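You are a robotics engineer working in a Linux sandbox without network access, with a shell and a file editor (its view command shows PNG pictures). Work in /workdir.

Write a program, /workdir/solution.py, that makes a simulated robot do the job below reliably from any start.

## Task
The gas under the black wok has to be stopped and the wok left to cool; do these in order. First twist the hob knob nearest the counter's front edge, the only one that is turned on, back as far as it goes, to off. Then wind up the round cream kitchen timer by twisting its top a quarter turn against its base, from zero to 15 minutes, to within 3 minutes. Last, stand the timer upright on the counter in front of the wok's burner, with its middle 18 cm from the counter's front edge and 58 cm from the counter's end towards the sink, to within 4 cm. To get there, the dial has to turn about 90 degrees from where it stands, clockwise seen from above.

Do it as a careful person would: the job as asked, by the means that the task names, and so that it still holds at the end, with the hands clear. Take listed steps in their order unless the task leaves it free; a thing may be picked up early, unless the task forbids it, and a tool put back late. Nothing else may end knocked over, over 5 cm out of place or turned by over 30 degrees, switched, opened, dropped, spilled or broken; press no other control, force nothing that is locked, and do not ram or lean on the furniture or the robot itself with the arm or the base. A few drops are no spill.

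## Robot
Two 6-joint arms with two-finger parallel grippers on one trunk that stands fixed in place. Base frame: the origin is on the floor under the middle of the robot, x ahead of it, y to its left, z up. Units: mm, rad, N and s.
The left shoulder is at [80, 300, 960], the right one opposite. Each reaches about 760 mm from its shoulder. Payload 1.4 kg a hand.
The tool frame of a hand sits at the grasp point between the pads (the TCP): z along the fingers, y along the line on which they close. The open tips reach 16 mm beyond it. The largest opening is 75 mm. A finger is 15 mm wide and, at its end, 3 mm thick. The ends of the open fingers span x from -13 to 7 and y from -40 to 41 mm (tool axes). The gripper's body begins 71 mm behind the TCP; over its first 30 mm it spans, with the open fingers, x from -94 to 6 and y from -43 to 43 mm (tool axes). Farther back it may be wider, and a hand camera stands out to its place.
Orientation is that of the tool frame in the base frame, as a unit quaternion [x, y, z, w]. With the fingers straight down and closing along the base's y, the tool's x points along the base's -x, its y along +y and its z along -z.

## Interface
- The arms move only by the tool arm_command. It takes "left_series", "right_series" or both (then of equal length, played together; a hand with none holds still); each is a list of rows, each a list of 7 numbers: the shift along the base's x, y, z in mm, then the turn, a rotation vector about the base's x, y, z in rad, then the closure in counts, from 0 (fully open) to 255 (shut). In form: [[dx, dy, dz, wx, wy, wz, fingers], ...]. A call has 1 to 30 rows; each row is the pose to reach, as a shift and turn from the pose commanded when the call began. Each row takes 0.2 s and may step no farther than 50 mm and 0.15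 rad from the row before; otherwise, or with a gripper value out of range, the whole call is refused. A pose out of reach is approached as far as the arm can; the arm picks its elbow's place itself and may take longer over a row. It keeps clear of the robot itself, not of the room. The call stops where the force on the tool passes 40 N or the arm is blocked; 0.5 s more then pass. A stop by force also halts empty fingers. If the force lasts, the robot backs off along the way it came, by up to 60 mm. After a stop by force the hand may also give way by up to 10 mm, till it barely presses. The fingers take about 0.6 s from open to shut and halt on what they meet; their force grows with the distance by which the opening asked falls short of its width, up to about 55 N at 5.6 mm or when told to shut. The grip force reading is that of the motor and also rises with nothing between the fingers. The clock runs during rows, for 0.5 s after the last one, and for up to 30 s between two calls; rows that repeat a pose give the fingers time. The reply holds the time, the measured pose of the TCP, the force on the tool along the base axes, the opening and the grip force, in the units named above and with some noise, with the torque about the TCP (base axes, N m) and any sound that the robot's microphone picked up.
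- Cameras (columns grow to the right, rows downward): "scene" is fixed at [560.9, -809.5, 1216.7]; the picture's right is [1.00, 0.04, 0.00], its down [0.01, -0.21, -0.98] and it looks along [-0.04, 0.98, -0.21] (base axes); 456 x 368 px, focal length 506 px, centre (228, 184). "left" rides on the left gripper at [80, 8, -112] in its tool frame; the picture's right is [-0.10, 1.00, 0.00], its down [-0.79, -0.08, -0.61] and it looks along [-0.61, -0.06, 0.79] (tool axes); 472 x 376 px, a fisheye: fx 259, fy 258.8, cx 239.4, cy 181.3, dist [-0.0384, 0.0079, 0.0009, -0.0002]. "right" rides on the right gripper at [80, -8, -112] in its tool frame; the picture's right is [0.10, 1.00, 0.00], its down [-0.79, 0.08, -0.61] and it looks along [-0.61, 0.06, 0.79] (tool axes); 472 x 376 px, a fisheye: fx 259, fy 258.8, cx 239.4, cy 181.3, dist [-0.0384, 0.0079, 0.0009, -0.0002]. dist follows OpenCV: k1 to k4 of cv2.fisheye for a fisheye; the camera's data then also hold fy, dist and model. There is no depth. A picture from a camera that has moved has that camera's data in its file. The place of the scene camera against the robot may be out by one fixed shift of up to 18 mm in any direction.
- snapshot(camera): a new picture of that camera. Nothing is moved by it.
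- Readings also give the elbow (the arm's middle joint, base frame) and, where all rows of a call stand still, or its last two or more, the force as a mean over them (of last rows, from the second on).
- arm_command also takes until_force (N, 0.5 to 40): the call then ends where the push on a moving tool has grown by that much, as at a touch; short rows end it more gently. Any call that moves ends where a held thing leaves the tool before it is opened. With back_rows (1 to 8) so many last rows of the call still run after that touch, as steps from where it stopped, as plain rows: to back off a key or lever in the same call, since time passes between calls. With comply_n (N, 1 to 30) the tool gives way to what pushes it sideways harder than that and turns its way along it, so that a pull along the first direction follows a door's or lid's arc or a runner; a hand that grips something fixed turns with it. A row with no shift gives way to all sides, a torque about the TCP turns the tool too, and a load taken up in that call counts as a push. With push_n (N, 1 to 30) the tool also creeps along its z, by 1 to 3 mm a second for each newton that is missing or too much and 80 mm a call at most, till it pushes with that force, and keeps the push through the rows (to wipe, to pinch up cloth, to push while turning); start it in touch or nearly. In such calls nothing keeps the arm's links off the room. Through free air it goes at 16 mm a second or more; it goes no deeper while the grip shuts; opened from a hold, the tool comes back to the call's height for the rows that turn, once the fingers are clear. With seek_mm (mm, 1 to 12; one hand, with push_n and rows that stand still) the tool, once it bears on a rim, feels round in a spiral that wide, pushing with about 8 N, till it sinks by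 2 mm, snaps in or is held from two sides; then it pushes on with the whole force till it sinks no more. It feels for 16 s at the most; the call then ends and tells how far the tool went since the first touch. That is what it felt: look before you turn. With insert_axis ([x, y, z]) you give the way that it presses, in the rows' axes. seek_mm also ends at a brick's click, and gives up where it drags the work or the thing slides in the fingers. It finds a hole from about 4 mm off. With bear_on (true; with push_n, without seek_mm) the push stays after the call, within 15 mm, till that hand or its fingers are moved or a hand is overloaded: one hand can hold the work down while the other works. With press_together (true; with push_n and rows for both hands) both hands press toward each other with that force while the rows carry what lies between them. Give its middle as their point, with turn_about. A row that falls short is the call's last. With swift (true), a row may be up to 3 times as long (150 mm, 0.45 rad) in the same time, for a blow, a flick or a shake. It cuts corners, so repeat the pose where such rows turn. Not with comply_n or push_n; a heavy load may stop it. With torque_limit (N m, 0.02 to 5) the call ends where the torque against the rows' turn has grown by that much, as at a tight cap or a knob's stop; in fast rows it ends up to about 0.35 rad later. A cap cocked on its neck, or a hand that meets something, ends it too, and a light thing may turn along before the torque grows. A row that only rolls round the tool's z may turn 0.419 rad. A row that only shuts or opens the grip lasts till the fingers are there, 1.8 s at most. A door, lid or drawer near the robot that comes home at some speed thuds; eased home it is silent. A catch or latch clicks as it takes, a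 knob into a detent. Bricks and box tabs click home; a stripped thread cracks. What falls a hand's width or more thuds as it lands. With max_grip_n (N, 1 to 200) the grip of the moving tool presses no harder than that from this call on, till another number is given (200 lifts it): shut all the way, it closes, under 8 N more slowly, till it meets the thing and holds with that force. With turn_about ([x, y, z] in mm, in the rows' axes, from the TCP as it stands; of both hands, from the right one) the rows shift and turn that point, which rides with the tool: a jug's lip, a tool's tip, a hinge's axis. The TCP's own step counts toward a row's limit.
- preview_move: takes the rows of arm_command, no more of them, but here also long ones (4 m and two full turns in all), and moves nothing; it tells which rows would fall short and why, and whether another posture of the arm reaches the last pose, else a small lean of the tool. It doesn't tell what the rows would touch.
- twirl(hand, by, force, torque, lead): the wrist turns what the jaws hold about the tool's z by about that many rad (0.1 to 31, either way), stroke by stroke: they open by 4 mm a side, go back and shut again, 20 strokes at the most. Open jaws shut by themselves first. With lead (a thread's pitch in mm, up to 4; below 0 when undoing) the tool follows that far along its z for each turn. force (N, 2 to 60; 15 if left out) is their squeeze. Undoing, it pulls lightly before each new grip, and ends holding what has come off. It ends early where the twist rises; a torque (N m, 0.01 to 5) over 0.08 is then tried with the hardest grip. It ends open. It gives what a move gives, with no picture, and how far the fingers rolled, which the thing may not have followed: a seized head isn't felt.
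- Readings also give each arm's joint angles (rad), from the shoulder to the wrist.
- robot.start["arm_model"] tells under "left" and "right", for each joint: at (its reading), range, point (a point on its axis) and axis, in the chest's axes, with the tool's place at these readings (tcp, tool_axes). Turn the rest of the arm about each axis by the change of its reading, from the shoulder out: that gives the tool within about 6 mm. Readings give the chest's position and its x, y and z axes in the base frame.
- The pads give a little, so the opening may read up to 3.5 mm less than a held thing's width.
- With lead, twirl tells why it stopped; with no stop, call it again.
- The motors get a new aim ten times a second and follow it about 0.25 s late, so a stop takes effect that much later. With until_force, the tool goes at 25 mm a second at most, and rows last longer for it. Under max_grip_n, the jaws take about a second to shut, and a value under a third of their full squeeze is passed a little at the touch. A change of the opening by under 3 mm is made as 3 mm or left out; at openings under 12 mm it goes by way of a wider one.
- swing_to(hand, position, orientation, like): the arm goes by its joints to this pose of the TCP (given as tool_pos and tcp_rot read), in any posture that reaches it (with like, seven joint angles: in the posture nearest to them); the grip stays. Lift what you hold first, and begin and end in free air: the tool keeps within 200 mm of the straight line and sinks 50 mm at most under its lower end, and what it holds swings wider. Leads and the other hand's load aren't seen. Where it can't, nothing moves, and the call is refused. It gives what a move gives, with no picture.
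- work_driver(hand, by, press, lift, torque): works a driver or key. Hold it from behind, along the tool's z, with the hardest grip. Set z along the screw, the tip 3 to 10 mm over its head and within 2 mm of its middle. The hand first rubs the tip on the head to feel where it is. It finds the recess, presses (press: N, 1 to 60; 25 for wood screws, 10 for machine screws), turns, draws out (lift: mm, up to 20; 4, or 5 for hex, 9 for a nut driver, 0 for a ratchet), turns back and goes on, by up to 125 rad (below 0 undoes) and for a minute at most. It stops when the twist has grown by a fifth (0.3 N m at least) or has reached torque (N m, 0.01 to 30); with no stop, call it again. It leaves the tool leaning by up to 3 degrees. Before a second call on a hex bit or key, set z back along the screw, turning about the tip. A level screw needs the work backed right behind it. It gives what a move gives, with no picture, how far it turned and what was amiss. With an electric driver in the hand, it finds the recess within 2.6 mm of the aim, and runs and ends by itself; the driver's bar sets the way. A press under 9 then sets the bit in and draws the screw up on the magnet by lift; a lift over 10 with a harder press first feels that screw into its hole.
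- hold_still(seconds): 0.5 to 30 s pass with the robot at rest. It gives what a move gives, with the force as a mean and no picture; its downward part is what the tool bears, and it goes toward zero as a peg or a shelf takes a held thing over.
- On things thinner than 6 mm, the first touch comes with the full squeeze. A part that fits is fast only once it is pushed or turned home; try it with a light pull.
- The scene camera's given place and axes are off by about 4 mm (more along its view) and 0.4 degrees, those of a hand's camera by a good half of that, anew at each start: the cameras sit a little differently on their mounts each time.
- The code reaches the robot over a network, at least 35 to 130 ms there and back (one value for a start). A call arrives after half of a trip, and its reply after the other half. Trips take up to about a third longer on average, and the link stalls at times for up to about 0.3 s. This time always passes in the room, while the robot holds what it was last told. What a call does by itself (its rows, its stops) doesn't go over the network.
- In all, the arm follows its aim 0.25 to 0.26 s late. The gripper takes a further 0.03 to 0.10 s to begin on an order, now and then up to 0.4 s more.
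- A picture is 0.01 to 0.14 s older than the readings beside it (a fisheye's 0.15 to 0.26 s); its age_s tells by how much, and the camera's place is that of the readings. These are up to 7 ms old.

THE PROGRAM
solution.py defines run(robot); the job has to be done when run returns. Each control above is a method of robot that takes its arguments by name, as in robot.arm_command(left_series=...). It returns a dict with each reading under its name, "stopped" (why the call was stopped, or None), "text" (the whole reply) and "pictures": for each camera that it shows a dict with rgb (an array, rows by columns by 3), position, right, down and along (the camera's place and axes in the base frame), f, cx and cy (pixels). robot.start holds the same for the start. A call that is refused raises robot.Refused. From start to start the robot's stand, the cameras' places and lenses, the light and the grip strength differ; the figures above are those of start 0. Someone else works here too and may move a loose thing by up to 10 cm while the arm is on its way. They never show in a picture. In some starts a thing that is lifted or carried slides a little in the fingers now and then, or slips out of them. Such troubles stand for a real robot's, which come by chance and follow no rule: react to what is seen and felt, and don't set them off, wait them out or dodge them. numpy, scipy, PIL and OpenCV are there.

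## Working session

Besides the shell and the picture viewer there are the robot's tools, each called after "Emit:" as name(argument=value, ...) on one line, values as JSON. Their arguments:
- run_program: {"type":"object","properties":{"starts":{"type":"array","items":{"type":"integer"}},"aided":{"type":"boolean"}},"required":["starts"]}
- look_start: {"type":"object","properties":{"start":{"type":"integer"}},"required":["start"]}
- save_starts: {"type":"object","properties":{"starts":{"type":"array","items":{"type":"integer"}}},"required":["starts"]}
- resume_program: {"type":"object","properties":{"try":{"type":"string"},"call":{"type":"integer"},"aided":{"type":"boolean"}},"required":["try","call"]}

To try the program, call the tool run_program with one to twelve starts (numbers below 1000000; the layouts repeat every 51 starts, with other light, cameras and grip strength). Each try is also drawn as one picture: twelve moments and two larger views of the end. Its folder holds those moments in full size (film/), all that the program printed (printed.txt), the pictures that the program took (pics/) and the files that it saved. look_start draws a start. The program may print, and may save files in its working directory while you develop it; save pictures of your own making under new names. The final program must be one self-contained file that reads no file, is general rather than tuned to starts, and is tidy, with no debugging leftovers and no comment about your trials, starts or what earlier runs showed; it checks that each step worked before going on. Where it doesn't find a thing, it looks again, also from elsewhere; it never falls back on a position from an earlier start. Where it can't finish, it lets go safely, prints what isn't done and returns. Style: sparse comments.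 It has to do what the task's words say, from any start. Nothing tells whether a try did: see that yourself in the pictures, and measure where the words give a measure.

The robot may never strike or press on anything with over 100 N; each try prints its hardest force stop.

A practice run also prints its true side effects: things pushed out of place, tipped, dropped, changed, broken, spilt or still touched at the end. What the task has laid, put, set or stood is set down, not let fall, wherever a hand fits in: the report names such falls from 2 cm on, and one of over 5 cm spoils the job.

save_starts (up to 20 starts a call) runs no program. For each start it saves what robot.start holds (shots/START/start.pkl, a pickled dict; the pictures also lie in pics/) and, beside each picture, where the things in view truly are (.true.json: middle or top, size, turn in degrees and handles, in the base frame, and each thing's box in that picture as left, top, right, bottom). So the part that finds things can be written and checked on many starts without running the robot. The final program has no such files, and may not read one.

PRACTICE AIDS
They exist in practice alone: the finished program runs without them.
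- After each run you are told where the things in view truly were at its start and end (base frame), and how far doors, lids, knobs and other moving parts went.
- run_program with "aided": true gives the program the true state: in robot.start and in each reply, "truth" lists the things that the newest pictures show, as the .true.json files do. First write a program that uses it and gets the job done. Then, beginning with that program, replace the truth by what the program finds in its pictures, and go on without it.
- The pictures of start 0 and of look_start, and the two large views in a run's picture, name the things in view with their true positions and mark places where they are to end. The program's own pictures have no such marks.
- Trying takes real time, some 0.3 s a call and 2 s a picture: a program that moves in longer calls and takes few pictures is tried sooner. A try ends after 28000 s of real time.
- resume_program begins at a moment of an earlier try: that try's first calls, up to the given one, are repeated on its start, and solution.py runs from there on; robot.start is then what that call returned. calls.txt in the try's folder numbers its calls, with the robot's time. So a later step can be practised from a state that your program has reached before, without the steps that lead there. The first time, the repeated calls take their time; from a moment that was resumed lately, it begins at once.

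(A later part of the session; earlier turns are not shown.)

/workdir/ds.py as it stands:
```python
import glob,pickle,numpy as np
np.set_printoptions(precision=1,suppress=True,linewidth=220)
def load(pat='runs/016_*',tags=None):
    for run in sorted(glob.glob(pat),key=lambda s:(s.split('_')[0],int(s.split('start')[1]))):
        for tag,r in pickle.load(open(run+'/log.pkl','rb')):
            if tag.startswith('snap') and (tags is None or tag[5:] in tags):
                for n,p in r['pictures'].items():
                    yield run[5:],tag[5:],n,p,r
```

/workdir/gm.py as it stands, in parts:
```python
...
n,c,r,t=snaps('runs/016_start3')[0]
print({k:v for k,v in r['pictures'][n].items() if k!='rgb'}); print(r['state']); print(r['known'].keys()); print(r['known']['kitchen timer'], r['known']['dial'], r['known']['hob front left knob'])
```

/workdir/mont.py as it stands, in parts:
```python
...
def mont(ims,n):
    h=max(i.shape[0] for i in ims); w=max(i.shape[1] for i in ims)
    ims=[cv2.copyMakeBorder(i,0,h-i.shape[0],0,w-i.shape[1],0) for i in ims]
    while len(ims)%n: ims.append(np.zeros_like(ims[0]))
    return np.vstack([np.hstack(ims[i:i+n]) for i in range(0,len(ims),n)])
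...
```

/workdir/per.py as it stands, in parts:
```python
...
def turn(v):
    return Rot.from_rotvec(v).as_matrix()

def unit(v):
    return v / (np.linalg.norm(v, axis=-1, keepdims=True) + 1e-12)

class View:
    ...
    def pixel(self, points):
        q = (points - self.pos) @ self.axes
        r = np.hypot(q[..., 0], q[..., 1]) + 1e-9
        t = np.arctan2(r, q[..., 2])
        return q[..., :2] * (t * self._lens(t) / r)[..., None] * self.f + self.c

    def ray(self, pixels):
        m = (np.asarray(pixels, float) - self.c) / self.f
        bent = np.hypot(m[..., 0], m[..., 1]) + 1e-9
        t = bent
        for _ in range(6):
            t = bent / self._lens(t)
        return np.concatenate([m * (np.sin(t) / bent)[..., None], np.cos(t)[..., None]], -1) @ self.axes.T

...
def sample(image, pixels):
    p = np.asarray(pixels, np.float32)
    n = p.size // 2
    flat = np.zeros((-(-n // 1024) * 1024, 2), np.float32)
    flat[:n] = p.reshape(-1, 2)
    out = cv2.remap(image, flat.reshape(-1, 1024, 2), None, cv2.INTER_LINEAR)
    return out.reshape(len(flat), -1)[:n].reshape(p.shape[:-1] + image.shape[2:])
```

View /workdir/pics/m.png

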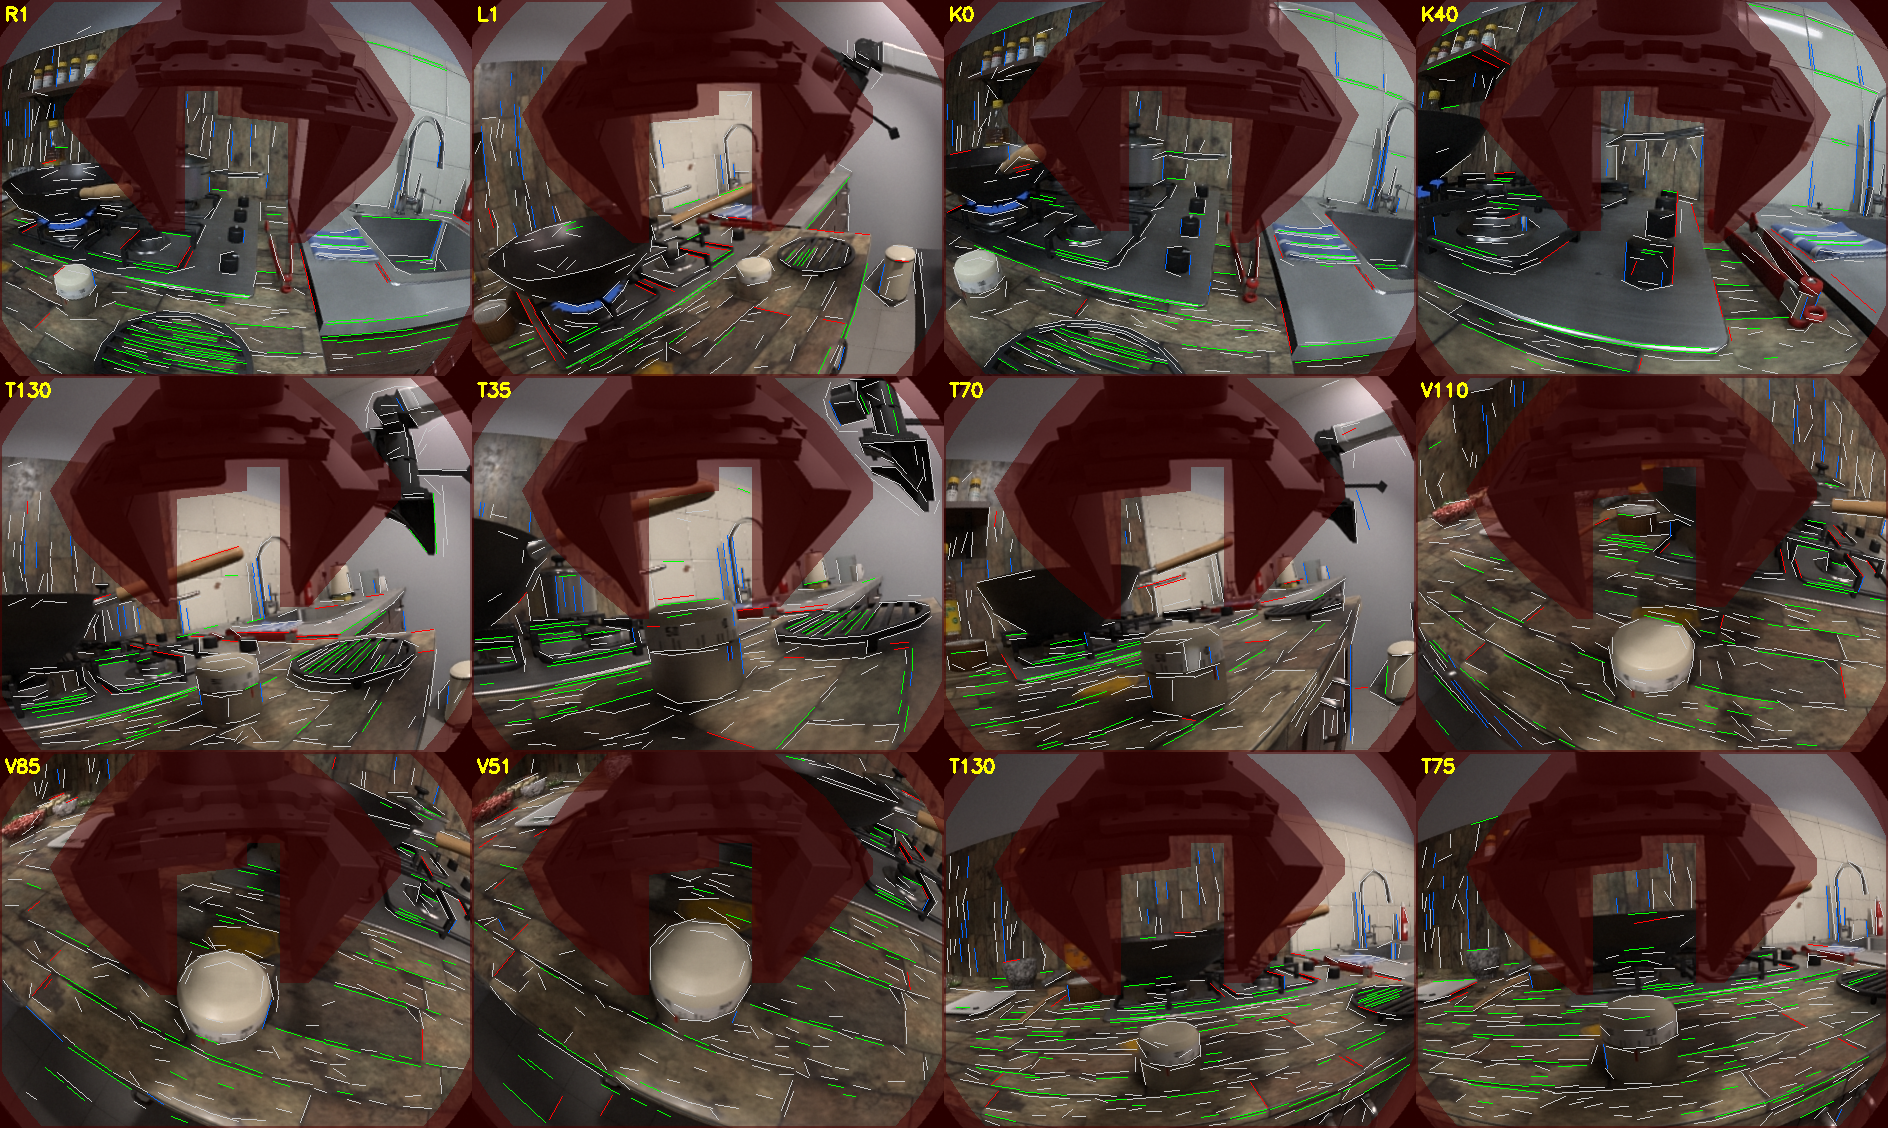

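```bash
cd /workdir; cat >> per.py <<'E'

def level2(self, prior=np.zeros(3), dbg=None):
    g = cv2.GaussianBlur(self.grey, (0, 0), 1.0)
    gx, gy = cv2.Sobel(g, -1, 1, 0) / 8, cv2.Sobel(g, -1, 0, 1) / 8
    ridge = cv2.Canny((gx * 2000).astype(np.int16), (gy * 2000).astype(np.int16), 20, 40, L2gradient=True)
    row, col = np.nonzero((ridge > 0) & (self.free > 0))
    at, grad = np.c_[col, row].astype(float), np.c_[gx[row, col], gy[row, col]]
    weight = np.minimum(np.linalg.norm(grad, axis=1) / 0.04, 1)
    rays = self.ray(at)
    across = unit(self.ray(at + unit(grad)) - rays)
    steps = np.radians(np.arange(-8, 8.1, 0.5))
    total = np.zeros((len(steps),) * 3)
    for a in range(3):
        b, c = (a + 1) % 3, (a + 2) % 3
        fit = (across * unit(np.cross(np.eye(3)[a], rays))).sum(1)
        keep = (np.abs(fit) > 0.95) & (np.abs(rays[:, a]) < 0.96)
        d, w = rays[keep], (np.sign(fit) * weight)[keep]
        score = np.zeros((len(steps),) * 2)
        for i, wb in enumerate(steps):
            angle = np.arctan2(d[:, c] - wb * d[:, a], d[:, b] + steps[:, None] * d[:, a])
            bins = ((angle + np.pi) * 400).astype(int) + 2520 * np.arange(len(steps))[:, None]
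            h = np.bincount(bins.ravel(), np.tile(w, len(steps)), 2520 * len(steps)).reshape(-1, 2520)
            score[i] = (cv2.GaussianBlur(h, (7, 1), 1.0) ** 2).sum(1)
        score = score/ (np.median(score) ** 0.5+1e-9)
        total += np.moveaxis(score[None], (0, 1, 2), (a, b, c))
    total = ndimage.gaussian_filter(total, 0.7)
    w = steps[np.array(np.unravel_index(total.argmax(), total.shape))]
    if dbg is not None: dbg['cost']=-(total.max()/np.median(total))*10
    self.fix = turn(w)
    self.axes = self.fix @ self.axes
    self.pos = self.tcp + self.fix @ (self.pos - self.tcp)
    return w
View.level2=level2
E
cat > t2.py <<'E'
from per import *; from ds import *
import time,sys
cur=None
for run,tag,n,p,r in load():
    if run[-1] not in '4781' : continue
    v=View(p,n,r['state'][n+'_tool_pos']); d={}; t=time.time(); w=v.level2(dbg=d)
    if run!=cur: print('\n',run,end=' '); cur=run
    print(tag,'%.1f %.1f %.1f (%d)|'%(*np.degrees(w),-d['cost']),end=' ')
print(time.time()-t)
E
python t2.py
```

```text
 016_start4 R1 3.5 0.5 -0.5 (29)| L1 2.5 -4.0 -0.5 (21)| K0 3.0 0.5 -0.5 (24)| K90 3.0 0.5 0.0 (27)| K40 3.0 0.5 0.0 (26)| Kat 2.5 0.0 -0.5 (25)| K0after 3.0 0.5 -0.5 (24)| R1after 3.5 0.5 -0.5 (27)| T130 1.0 -3.5 -0.5 (21)| T75 0.5 -2.5 -1.5 (20)| T35 1.0 -3.5 -0.5 (20)| T0 1.0 -3.5 -1.0 (20)| Theld 0.5 -4.5 -1.5 (20)| T70 2.0 -6.0 -0.5 (21)| V110 1.5 -3.0 -2.0 (28)| V85 1.5 -2.5 -2.5 (27)| V51 0.5 -5.5 -2.5 (25)| Vheld 1.0 -5.0 -2.5 (26)| Vopen 0.5 -3.5 -2.5 (20)| T130 1.0 -3.0 -1.0 (33)| T75 1.5 -1.5 -1.0 (30)| T35 1.5 -3.0 -1.0 (30)| T0 1.5 -3.0 -1.0 (30)| Theld 1.5 -3.0 -1.0 (29)| T70 2.0 -3.0 -0.5 (27)| 
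 016_start7 R1 0.5 -1.0 1.5 (27)| L1 0.5 -5.0 -2.0 (23)| K0 0.0 -1.5 1.5 (23)| K90 0.0 -1.0 1.5 (27)| K40 0.0 -1.5 1.5 (25)| Kat -0.5 -2.5 1.0 (25)| K0after 0.0 -1.5 1.5 (24)| R1after 0.0 -1.5 1.0 (25)| T130 0.0 -3.5 -2.5 (22)| T75 0.5 -1.0 -1.5 (22)| T35 0.0 -5.5 -2.5 (22)| T0 0.0 -3.0 -2.5 (22)| Theld 0.0 -2.5 -2.5 (22)| T70 1.0 -5.0 -2.0 (23)| V110 -1.0 -2.0 -2.5 (29)| V85 -1.0 0.5 -2.5 (27)| V51 -1.0 -0.5 -2.5 (26)| Vheld -1.0 0.0 -2.5 (27)| Vopen -1.5 -3.5 -2.5 (21)| T130 0.0 -2.5 -2.0 (37)| T75 0.0 -3.0 -2.5 (33)| T35 0.5 -2.5 -2.0 (32)| T0 0.5 -2.5 -2.5 (29)| Theld 0.0 -3.0 -3.0 (29)| T70 0.5 -3.0 -2.5 (28)| 
 016_start8 R1 -0.5 -3.5 -0.5 (27)| L1 1.0 1.5 -4.0 (24)| K0 -1.0 -3.0 -1.0 (23)| K90 0.0 -3.0 -0.5 (25)| K40 -1.0 -3.0 -1.5 (25)| Kat -1.0 -3.5 -1.0 (25)| K0after -1.0 -3.0 -0.5 (23)| R1after -0.5 -3.5 -0.5 (26)| T130 4.0 -1.0 -4.0 (27)| T75 4.0 4.0 -4.5 (26)| T35 4.0 0.5 -4.5 (25)| T0 4.0 2.0 -4.5 (24)| Theld 4.0 -1.0 -4.5 (23)| T70 1.0 -2.0 -3.5 (23)| V110 0.0 4.5 -5.0 (28)| V85 -1.0 2.5 -4.0 (26)| V51 -2.0 -0.5 -4.0 (25)| Vheld -2.0 -0.5 -4.0 (25)| Vopen -1.0 2.5 -4.0 (19)| T130 3.0 2.5 -4.5 (42)| T75 3.0 1.5 -4.0 (33)| T35 2.5 3.0 -4.5 (34)| T0 2.5 3.0 -4.5 (30)| Theld 2.5 3.0 -4.5 (30)| T70 2.5 3.0 -4.5 (27)| 
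 016_start11 R1 2.5 -0.5 -0.5 (28)| L1 2.0 -2.5 1.5 (24)| K0 2.0 -0.5 -0.5 (24)| K90 2.0 0.0 0.0 (28)| K40 2.0 -0.5 0.0 (25)| Kat 2.0 -1.0 0.0 (26)| K0after 2.0 -0.5 -0.5 (24)| R1after 2.0 -0.5 -0.5 (26)| T130 0.0 -2.5 1.0 (22)| T75 0.5 -4.0 1.5 (22)| T35 0.0 -2.0 0.5 (23)| T0 0.5 -6.0 1.5 (23)| Theld 0.0 -5.5 0.5 (23)| T70 1.5 -2.0 1.5 (23)| V110 1.5 -3.0 0.0 (27)| V85 2.5 -1.5 -0.5 (27)| V51 2.5 -3.5 -0.5 (27)| Vheld 2.5 -3.5 -0.5 (27)| Vopen 2.0 -3.5 -0.5 (20)| T130 1.0 -3.5 1.0 (36)| T75 1.5 -2.0 2.0 (30)| T35 1.0 -2.5 1.0 (30)| T0 1.0 -3.0 1.0 (29)| Theld 1.0 -3.0 1.0 (29)| T70 1.0 -3.0 1.0 (27)| 
 016_start28 R1 0.0 -3.5 1.5 (28)| L1 2.0 0.0 0.5 (23)| K0 -0.5 -3.5 1.0 (23)| K90 -0.5 -3.0 1.0 (25)| K40 -0.5 -3.0 1.0 (25)| Kat -0.5 -4.0 1.0 (26)| K0after -0.5 -3.5 1.5 (24)| R1after 0.0 -3.5 1.5 (25)| T130 1.5 -0.5 1.5 (27)| T75 1.5 -2.5 1.0 (25)| T35 1.5 -4.0 0.5 (23)| T0 1.5 -3.5 0.5 (21)| Theld 1.0 -2.0 -0.5 (21)| T70 1.0 0.5 0.5 (27)| V110 1.5 0.0 -0.5 (27)| V85 2.0 -1.0 -0.5 (29)| V51 1.5 -2.5 -1.0 (27)| Vheld 1.5 -2.5 -1.0 (26)| Vopen 2.0 -0.5 -1.0 (20)| T130 1.5 -0.5 0.5 (36)| T75 1.5 -0.5 0.5 (33)| T35 1.5 -0.5 0.5 (31)| T0 1.0 0.0 0.0 (30)| Theld 1.0 0.0 0.0 (30)| T70 1.0 0.5 0.0 (32)| 0.2314472198486328
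```

```bash
cd /workdir; cat > t3.py <<'E'
from per import *; from ds import *; from mont import mont
ims=[]
for run,tag,n,p,r in load(tags=['T0','T35','T75','V51','V85','V110']):
    if run[-6:] not in('start6','start9'): continue
    v=View(p,n,r['state'][n+'_tool_pos']); v.level2()
    c=np.array(r['known']['kitchen timer']['centre'][:2]+[936.]); u=v.pixel(c); s=259*50/np.linalg.norm(c-v.pos)
    g=np.stack(np.meshgrid(np.linspace(s,-s,310),np.linspace(s,-s,310)),-1)+u
    im=sample(v.rgb,g); im=(np.clip(im/np.percentile(im,98),0,1)**0.8*255).astype(np.uint8)[:,:,::-1].copy()
    cv2.putText(im,tag,(5,20),0,0.6,(0,255,255),2); ims.append(im)
cv2.imwrite('pics/m.png',mont(ims,6))
E
python t3.py
```

```text
(no output)
```

View /workdir/pics/m.png

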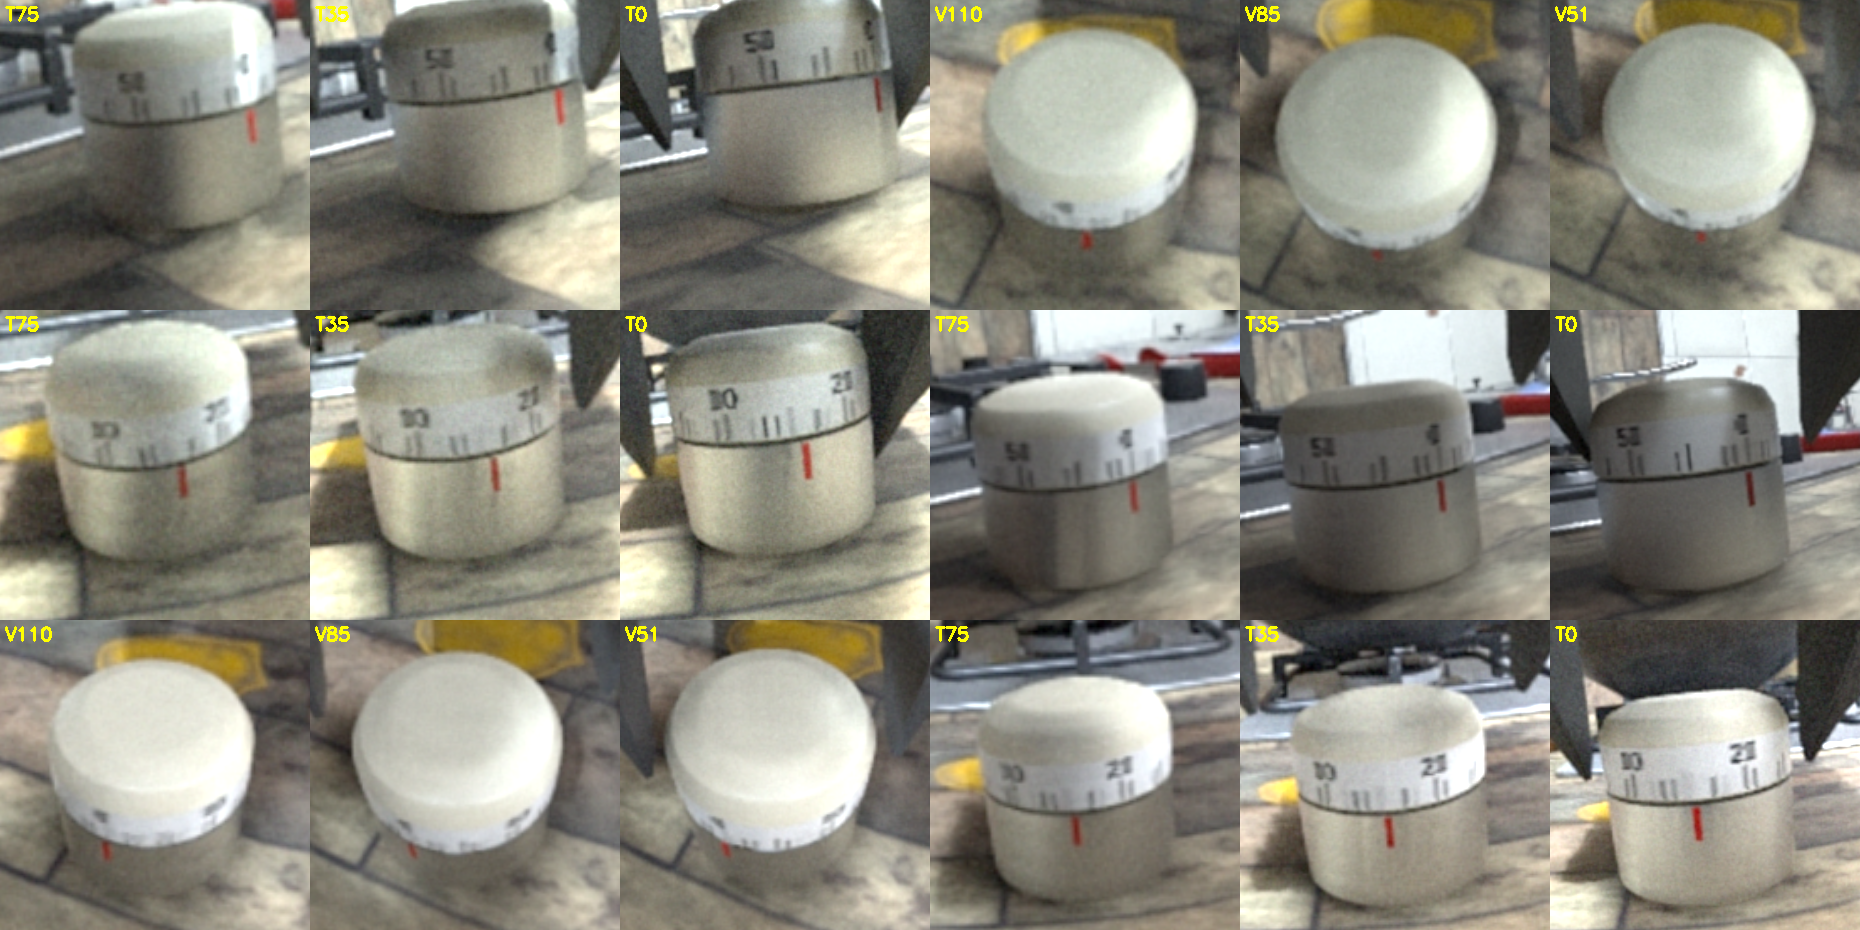

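```bash
cd /workdir; cat > per2.py <<'E'
from per import *
UP=np.array([0.,0,1])
def prep(v):
    lg=cv2.GaussianBlur(np.log(v.rgb+8),(0,0),0.6)
    tone=lg@np.float32([[1/3,1,.5],[1/3,0,-1],[1/3,-1,.5]])
    tone[...,1:]=cv2.GaussianBlur(tone[...,1:],(0,0),0.8)
    v.tone=np.dstack([tone,v.free]).astype(np.float32)
def look(v,P): return sample(v.tone,v.pixel(P))
def radial(a): return np.stack([np.cos(a),np.sin(a),0*a],-1)
def facing(v,feet,r):
    to=v.pos-feet
    return np.arctan2(to[:,1],to[:,0])[:,None], np.arccos(np.minimum(r/np.hypot(to[:,0],to[:,1]),0.99))[:,None], to[:,2:]
def outline(v,feet,low,high,n=15):
    """low, high: (radius, height, fillet) of both rims."""
    face,half,height=facing(v,feet,low[0])
    s=np.linspace(-1,1,n)
    parts=[];ends=[]
    for (r,z,fil),sign in((high,1),(low,-1)):
        z=z-sign*fil
        far=(height-z)*sign>0
        a=np.where(far,face+np.pi-(np.pi-half)*s,face+half*s)
        rim=feet[:,None]+(r-fil)*radial(a)+z*UP
        out=unit(np.cross(radial(a+np.pi/2),rim-v.pos))
        out*=np.sign((out*(radial(a)+sign*UP)).sum(-1,keepdims=True))
        parts.append((rim+fil*out,out))
    t=np.linspace(0.08,0.92,n//2+1)[:,None]
    for side in(-1,1):
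        out=radial(face+side*half)
        r=low[0]+(high[0]-low[0])*t; z=low[1]+low[2]+(high[1]-high[2]-low[1]-low[2])*t
        parts.append((feet[:,None]+r*out+z*UP,out+0*t))
    return parts
def arc(v,feet,r,z,n=15,w=0.8):
    face,half,_=facing(v,feet,r); a=face+half*w*np.linspace(-1,1,n)
    P=feet[:,None]+r*radial(a)+z*UP
    up=unit(np.cross(radial(a+np.pi/2),P-v.pos)); up*=np.sign(up[...,2:])
    return P,up
W=np.float32([1,1.5,1.5])
def sat(x,s): return x/(np.abs(x)+s)
TIM=dict(low=(31,0,4),high=(31,62,7),seam=34.5,band=50)
def timer_feats(v,feet,d,M=TIM):
    F=[]
    parts=outline(v,feet,M['low'],M['high'])
    E=[];seen=[]
    for P,n in parts:
        i,o=look(v,P-d*n),look(v,P+d*n); ok=i[...,3]*o[...,3]
        e=sat(np.linalg.norm((i-o)[...,:3]*W,axis=-1),0.2)*ok
        E.append(e.sum(1)/(ok.sum(1)+2)); seen.append(ok.mean(1))
    F+=[E[0],E[1],np.sqrt(E[2]*E[3])]
    P,up=arc(v,feet,31,M['seam'])
    a,m,b=look(v,P+up*max(d,1.5)),look(v,P),look(v,P-up*max(d,1.5))
    F.append(sat(np.minimum(a,b)[...,0]-m[...,0],0.1).mean(1))
    F.append(sat((a-b)[...,0],0.2).mean(1))
    F.append(sat((b-a)[...,1],0.08).mean(1))
    P,up=arc(v,feet,31,M['band'])
    a,b=look(v,P+up*max(d,1.5)),look(v,P-up*max(d,1.5))
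    F.append(sat((a-b)[...,1],0.05).mean(1))
    c=look(v,arc(v,feet,31,56)[0]); base=look(v,arc(v,feet,31,14)[0]); 
    F.append(sat(np.abs(np.diff(c[...,0],2)),0.05).mean(1))
    F.append(sat(np.abs(np.diff(base[...,0],2)),0.05).mean(1))
    P,n=parts[0]; inn=look(v,P-n*(d+3)); o=look(v,P+n*(d+3))
    F.append(sat(np.abs(np.diff(inn[...,0],2)),0.05).mean(1))
    F.append(sat((inn-o)[...,0],0.3).mean(1))
    F.append(np.mean(seen,0))
    return np.stack(F,1)
TW=np.array([1,0.7,1.3,1.2,0.2,0.3,0.7,-0.5,-0.5,-0.5,0.2,0.5])
def timer_score(v,feet,d,M=TIM): return timer_feats(v,feet,d,M)@TW
def candidates(v,mid,r,lo,hi):
    dist=np.linalg.norm(np.clip(v.pos,lo,hi)+mid*UP-v.pos); dist=max(dist,2.5*r)
    far=np.linalg.norm(np.maximum(abs(lo-v.pos),abs(hi-v.pos)))
    out=[]; h,w=v.free.shape
    while dist<far*1.1:
        step=max(1.5,v.f[0]*r/dist/7)
        px=np.stack(np.meshgrid(np.arange(0,w,step),np.arange(0,h,step)),-1).reshape(-1,2)
        px=px[sample(v.free,px)>0.5]
        feet=v.pos+v.ray(px)*dist-mid*UP
        out.append(feet[((feet>lo)&(feet<hi)).all(1)]); dist*=1.12
    return np.concatenate(out)
CUBE=np.stack(np.meshgrid(*[np.arange(-2,3.)]*3),-1).reshape(-1,3)
def refine(v,score,foot,mid,r,stages=(0.08,0.05,0.03,0.015)):
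    for s in stages:
        to=foot+mid*UP-v.pos; dist=np.linalg.norm(to); a=to/dist; b=unit(np.cross(a,UP))
        feet=foot+CUBE@np.array([a*dist*s*0.6,b*r*s,np.cross(a,b)*r*s])
        sc=score(v,feet,max(s*r,0.9*dist/v.f[0])); foot=feet[sc.argmax()]
    return foot,sc.max()
def search(v,score,mid,r,lo,hi,keep=6):
    feet=candidates(v,mid,r,np.array(lo,float),np.array(hi,float))
    if not len(feet): return []
    sc=np.concatenate([score(v,feet[i:i+3000],r/9) for i in range(0,len(feet),3000)])
    res=[]; dirs=unit(feet+mid*UP-v.pos); dist=np.linalg.norm(feet+mid*UP-v.pos,axis=1)
    for _ in range(keep):
        i=sc.argmax()
        if sc[i]<-8: break
        res.append(refine(v,score,feet[i],mid,r))
        sc[(np.linalg.norm(dirs-dirs[i],axis=1)*dist[i]<r*0.4)&(abs(np.log(dist/dist[i]))<0.2)]=-9
    v.ncand=len(feet)
    return sorted(res,key=lambda t:-t[1])
def draw(v,foot,low,high,rings,size=50,mid=31,px=300):
    c=foot+mid*UP; u=v.pixel(c); s=259*size/np.linalg.norm(c-v.pos)
    g=np.stack(np.meshgrid(np.linspace(s,-s,px),np.linspace(s,-s,px)),-1)+u
    im=sample(v.rgb,g); im=(np.clip(im/np.percentile(im,98),0,1)**0.8*255).astype(np.uint8)[:,:,::-1].copy()
    for P in [p for p,n in outline(v,foot[None],low,high)]+[arc(v,foot[None],low[0],z)[0] for z in rings]:
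        for q in (s-(v.pixel(P[0])-u))/(2*s)*(px-1): cv2.circle(im,(int(round(q[0])),int(round(q[1]))),1,(0,255,0),-1)
    return im
E
cat > mk.py <<'E'
from per2 import *; from ds import *
import pickle
V=[]
for run,tag,n,p,r in load():
    v=View(p,n,r['state'][n+'_tool_pos']); v.w=v.level2()
    V.append((run,tag,n,p,{k:r[k] for k in('state','known')},v.w))
pickle.dump(V,open('views.pkl','wb'))
E
cat >> ds.py <<'E'
def views(tags=None,file='views.pkl'):
    from per2 import View,turn,prep
    for run,tag,n,p,r,w in pickle.load(open(file,'rb')):
        if tags is None or tag in tags:
            v=View(p,n,r['state'][n+'_tool_pos']); v.fix=turn(w); v.axes=v.fix@v.axes; v.pos=v.tcp+v.fix@(v.pos-v.tcp); prep(v)
            yield run,tag,v,r
E
python mk.py
cat > t4.py <<'E'
from per2 import *; from ds import *; from mont import mont
import time
ims=[];cur=None
for run,tag,v,r in views(['R1','L1','T130','T75','T35','T0','T70','V110','V85','V51','Vopen']):
    c=np.array(r['known']['kitchen timer']['centre'][:2]+[905.]); t=time.time()
    res=search(v,timer_score,31,31,c-[150,150,25],c+[150,150,25])
    f,s=res[0]; oth=[s2 for f2,s2 in res if np.linalg.norm(unit(f2-v.pos)-unit(f-v.pos))*np.linalg.norm(f-v.pos)>15]
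    if run!=cur: print('\n',run,end=' '); cur=run
    print(tag,'%d %d %d (%.1f/%.1f)|'%(*(f-c),s,max(oth+[0])),end=' ')
    if run[-6:] in('start7','start8'):
        im=draw(v,f,TIM['low'],TIM['high'],[TIM['seam'],TIM['band']]); cv2.putText(im,tag,(5,20),0,0.6,(0,255,255),2); ims.append(im)
print(time.time()-t,v.ncand)
cv2.imwrite('pics/m.png',mont(ims[:30],6))
E
python t4.py
```

```text
 016_start3 R1 4 0 0 (1.9/1.2)| L1 4 1 -3 (1.8/1.3)| T130 5 0 -1 (2.6/1.3)| T75 2 1 0 (2.7/1.2)| T35 5 0 0 (2.3/1.2)| T0 93 48 -7 (1.4/1.3)| T70 2 1 -1 (2.6/1.4)| V110 -1 1 -2 (2.0/1.0)| V85 -2 2 -1 (1.8/0.7)| V51 -1 2 -1 (1.7/0.5)| Vopen 2 2 0 (1.5/0.8)| T130 6 1 -4 (2.3/1.0)| T75 3 4 -1 (2.4/0.8)| T35 4 4 -2 (2.6/0.8)| T0 2 3 0 (2.7/0.9)| T70 -2 0 -1 (2.5/1.1)| 
 016_start4 R1 4 7 -1 (2.2/1.5)| L1 -1 6 -7 (1.7/1.5)| T130 4 1 -15 (2.5/1.3)| T75 0 4 -10 (2.5/1.3)| T35 5 6 -10 (2.1/1.3)| T0 130 61 -10 (1.5/1.2)| T70 2 0 -8 (2.4/1.4)| V110 -2 1 -6 (1.9/0.9)| V85 -2 0 -1 (1.7/0.7)| V51 -2 0 1 (1.5/0.4)| Vopen -34 81 6 (1.8/1.8)| T130 6 2 -13 (2.1/1.0)| T75 5 3 -14 (2.1/0.8)| T35 0 3 -9 (2.5/0.8)| T0 0 3 -9 (2.8/1.1)| T70 2 1 -10 (2.6/1.2)| 
 016_start6 R1 2 2 -7 (2.2/1.8)| L1 2 0 5 (1.7/1.3)| T130 0 -9 14 (2.5/1.3)| T75 1 -11 14 (1.9/1.1)| T35 -1 -10 18 (1.8/1.4)| T0 117 39 3 (1.4/1.0)| T70 0 1 13 (2.6/1.1)| V110 -1 -2 2 (1.6/0.5)| V85 -2 0 0 (1.1/0.9)| V51 1 0 0 (1.5/0.4)| Vopen -38 74 3 (2.1/1.6)| T130 5 -4 8 (2.1/0.7)| T75 4 0 9 (2.3/0.8)| T35 2 0 11 (2.4/0.9)| T0 1 0 12 (2.5/0.9)| T70 -1 -2 11 (2.4/0.9)| 
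 016_start7 R1 10 5 -11 (2.2/1.6)| L1 11 -9 -14 (1.7/1.5)| T130 9 -1 -10 (2.6/1.2)| T75 13 0 -11 (2.5/1.3)| T35 14 0 -6 (2.2/1.4)| T0 16 -1 -7 (2.0/1.4)| T70 11 -6 -10 (2.6/1.4)| V110 8 7 -9 (2.2/0.9)| V85 2 5 -6 (1.7/0.8)| V51 4 5 -7 (1.6/1.3)| Vopen 2 1 -5 (1.4/0.7)| T130 18 6 -12 (2.2/1.0)| T75 14 5 -9 (2.5/0.8)| T35 10 5 -8 (2.6/0.9)| T0 11 5 -8 (2.9/0.8)| T70 13 2 -10 (2.8/0.9)| 
 016_start8 R1 1 7 -7 (2.0/0.9)| L1 -2 -10 0 (1.7/1.2)| T130 -2 -12 14 (2.4/1.2)| T75 -5 -13 11 (2.2/1.2)| T35 -3 -16 13 (1.9/1.3)| T0 114 44 -4 (1.5/1.5)| T70 0 -3 7 (2.1/1.4)| V110 6 -5 0 (1.8/0.7)| V85 4 -3 -3 (1.5/1.1)| V51 4 -3 -4 (1.5/1.2)| Vopen -30 79 6 (2.0/1.6)| T130 9 -9 6 (2.0/0.5)| T75 5 -5 9 (2.3/1.0)| T35 4 -6 8 (2.4/0.9)| T0 4 -6 9 (2.7/1.0)| T70 6 -8 6 (2.4/0.8)| 
 016_start9 R1 0 2 -1 (2.3/1.8)| L1 7 -10 -11 (1.7/1.4)| T130 9 -2 -6 (2.5/1.3)| T75 5 0 -3 (2.6/1.3)| T35 7 1 -3 (2.2/1.0)| T0 10 0 -4 (2.0/1.3)| T70 7 -3 -4 (2.8/1.4)| V110 2 2 -6 (2.1/0.6)| V85 1 2 -4 (2.0/0.6)| V51 1 2 -2 (1.7/0.2)| Vopen -4 71 12 (1.7/1.0)| T130 10 -1 -9 (2.4/0.8)| T75 9 1 -6 (2.5/0.8)| T35 6 1 -6 (2.7/0.9)| T0 6 1 -5 (2.7/1.1)| T70 5 0 -5 (2.4/1.0)| 
 016_start10 R1 6 7 -11 (2.1/1.2)| L1 -1 2 7 (1.6/1.4)| T130 1 -5 12 (2.0/1.1)| T75 -4 -7 12 (2.1/1.2)| T35 -1 -11 13 (1.8/1.2)| T0 131 41 -1 (1.6/1.0)| T70 5 -5 6 (2.1/1.3)| V110 -1 -5 3 (1.8/1.0)| V85 0 -3 1 (1.3/0.6)| V51 -1 -2 0 (1.4/0.7)| Vopen -29 72 17 (1.8/1.3)| T130 6 -5 4 (1.9/0.7)| T75 2 -4 7 (2.3/0.8)| T35 1 -4 9 (2.5/1.1)| T0 0 -3 9 (2.6/0.8)| T70 0 -5 9 (2.4/0.9)| 
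 016_start11 R1 0 -3 -1 (2.4/1.2)| L1 0 0 -6 (1.7/1.3)| T130 2 0 -7 (2.5/1.2)| T75 9 0 -6 (2.6/1.4)| T35 6 -1 -7 (2.1/1.2)| T0 104 51 -14 (1.6/1.4)| T70 5 -6 -5 (2.7/1.4)| V110 1 -1 -5 (2.1/0.6)| V85 0 0 -3 (1.9/0.5)| V51 2 -1 -4 (1.7/0.6)| Vopen -3 68 20 (1.8/0.9)| T130 11 0 -13 (2.2/1.1)| T75 8 0 -12 (2.3/0.8)| T35 7 -3 -10 (2.6/0.9)| T0 4 0 -8 (3.0/0.9)| T70 7 -3 -9 (2.6/1.0)| 
 016_start22 R1 2 7 -2 (2.1/1.3)| L1 5 0 -11 (1.9/1.3)| T130 8 0 -9 (2.6/1.2)| T75 6 0 -9 (2.5/1.4)| T35 10 -2 -7 (1.8/1.4)| T0 57 -66 -12 (1.5/1.4)| T70 4 1 -8 (2.6/1.2)| V110 -5 1 -5 (1.9/0.8)| V85 -2 1 -2 (1.9/0.8)| V51 -1 1 -3 (1.9/0.6)| Vopen 2 4 -1 (1.6/0.7)| T130 8 5 -8 (2.4/0.9)| T75 8 4 -6 (2.5/0.8)| T35 3 4 -5 (2.6/0.9)| T0 4 3 -5 (2.8/1.2)| T70 1 0 -5 (2.7/1.3)| 
 016_start28 R1 6 8 -14 (2.2/1.1)| L1 8 -10 -3 (2.0/1.1)| T130 14 -9 1 (2.8/1.3)| T75 8 -6 5 (2.4/1.1)| T35 19 -17 3 (1.8/1.7)| T0 114 47 -4 (1.6/1.4)| T70 7 -5 5 (2.9/1.2)| V110 7 3 -6 (2.3/0.8)| V85 5 3 -8 (2.0/0.6)| V51 5 3 -7 (1.8/0.6)| Vopen 0 75 25 (1.8/1.7)| T130 11 0 0 (2.4/0.8)| T75 11 0 0 (2.5/1.0)| T35 11 0 1 (2.9/1.0)| T0 11 0 1 (2.7/1.1)| T70 9 -1 1 (2.8/0.7)| 0.3464682102203369 7945
```

View /workdir/pics/m.png

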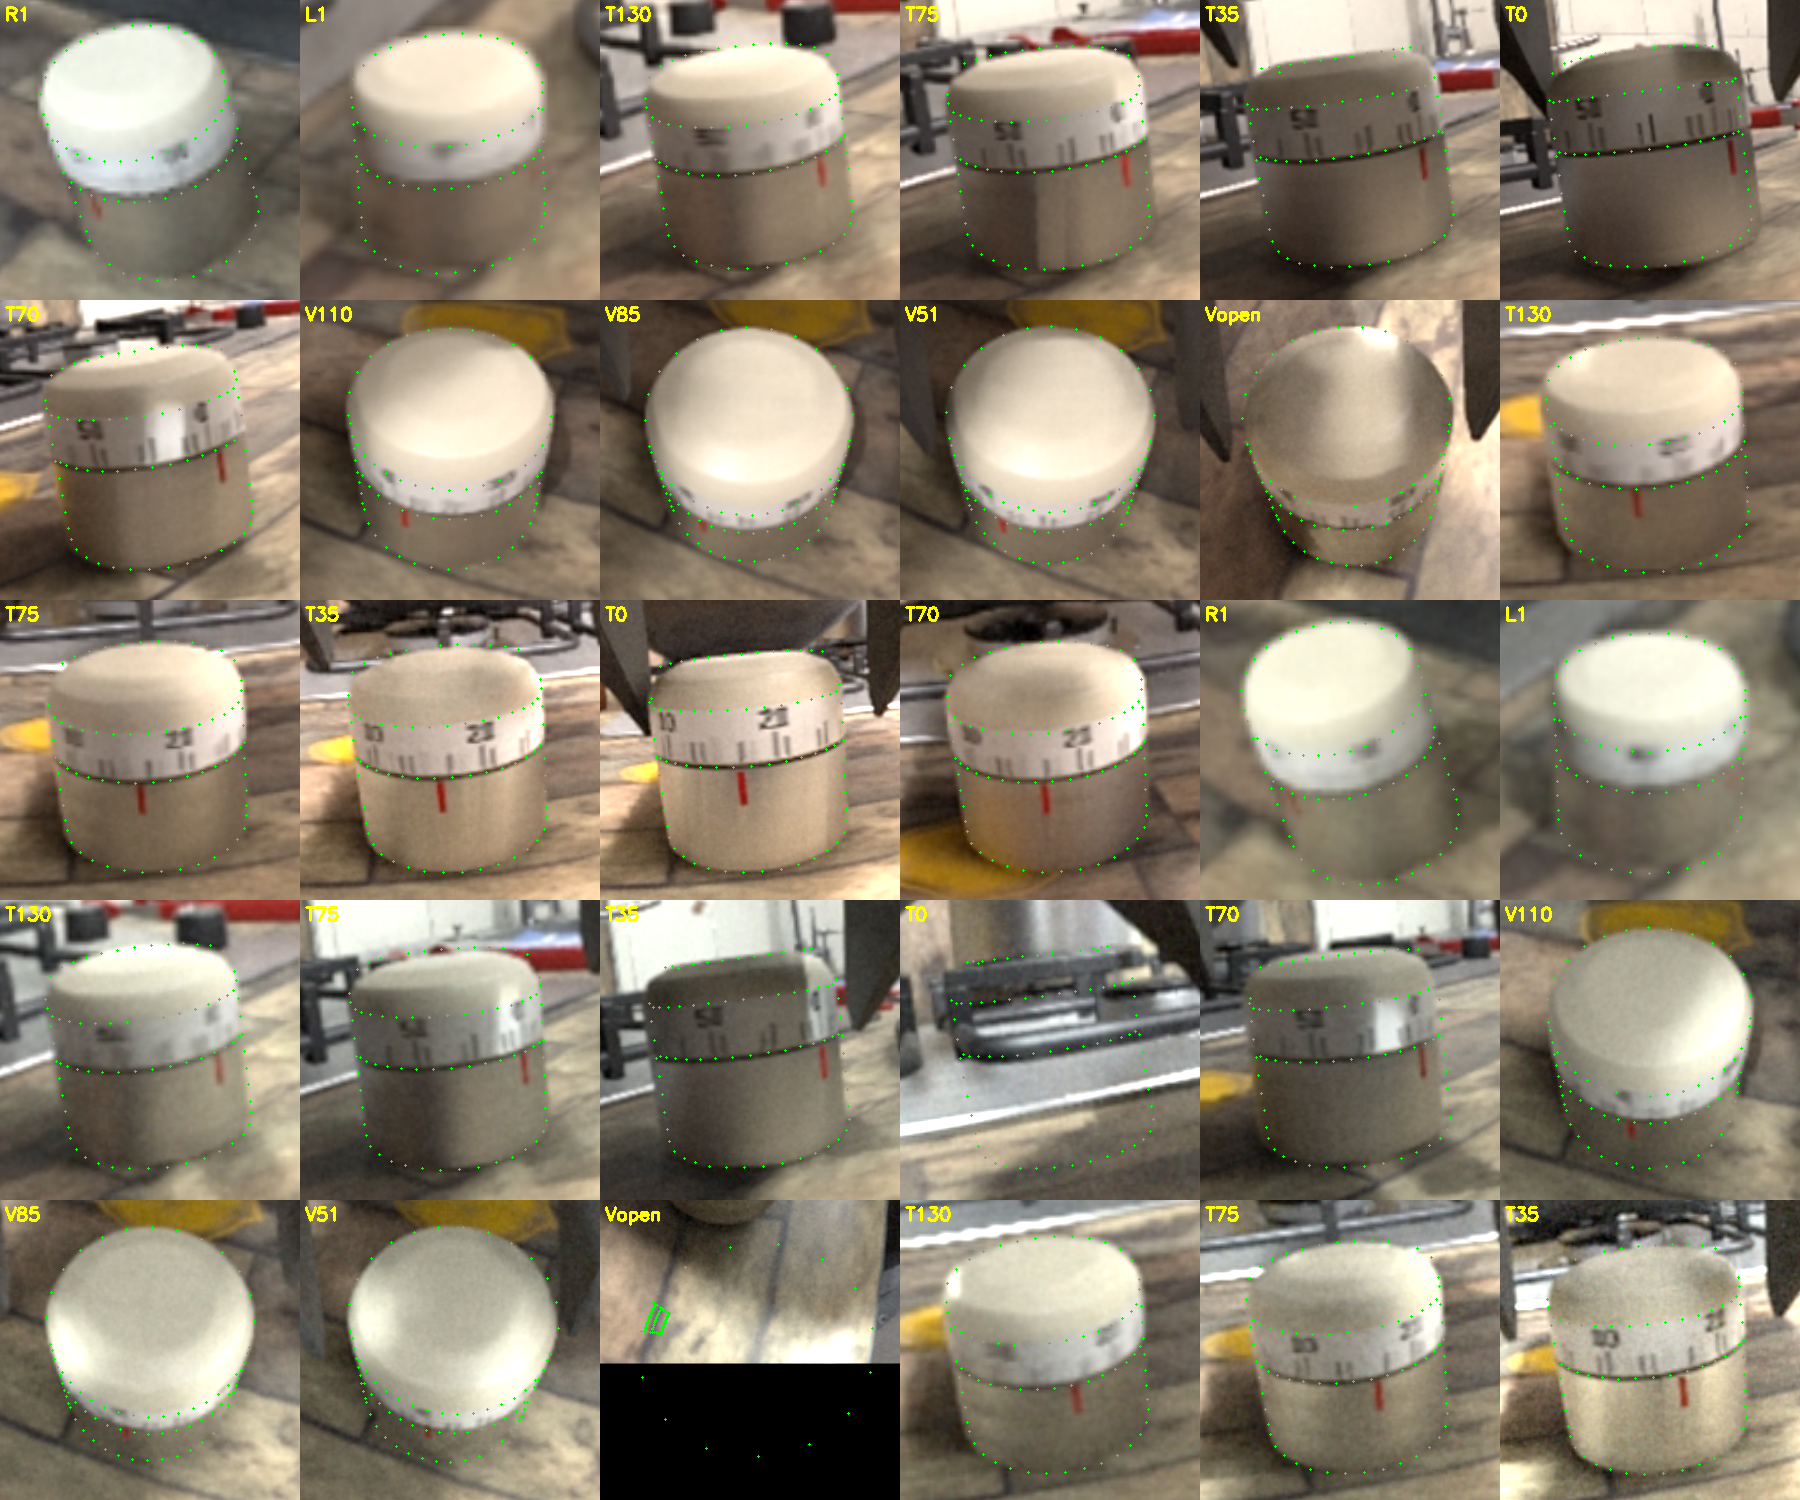

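```bash
cd /workdir; cat > t5.py <<'E'
from per2 import *; from ds import *
import copy
D=[]
for run,tag,v,r in views(['T130','T75','T35','T70','V110','V85','T0']):
    c=np.array(r['known']['kitchen timer']['centre'][:2]+[905.])
    res=search(v,timer_score,31,31,c-[22,22,22],c+[22,22,22],3)
    if res[0][1]>1.6: D.append((v,res[0][0],tag))
D=D[::2]; print(len(D))
def total(M):
    s=0
    for v,f,tag in D:
        s+=refine(v,lambda v,ft,d:timer_score(v,ft,d,M),f,31,31,(0.025,0.012))[1]
    return s/len(D)
def mk(x): return dict(low=(x[0],0,x[1]),high=(31,x[2],x[3]),seam=x[4],band=x[5])
x=np.array([31,4,62,7,34.5,50.]); best=total(mk(x)); print(best)
for it in range(3):
    for i in range(6):
        for st in (-1,1):
            while True:
                y=x.copy(); y[i]+=st*(0.5 if i in(0,2,4,5) else 1)
                s=total(mk(y))
                if s>best: best,x=s,y
                else: break
    print(x,best)
E
time python t5.py
```

```text
55
2.34168368733742
[32.   5.  61.5  8.  34.5 50.5] 2.3913392579860315
[31.5  6.  61.5  9.  34.5 50.5] 2.402126586325572
[31.5  6.  61.5  9.  34.5 50.5] 2.402126586325572
real	0m31.475s
user	0m30.383s
sys	0m1.188s
```

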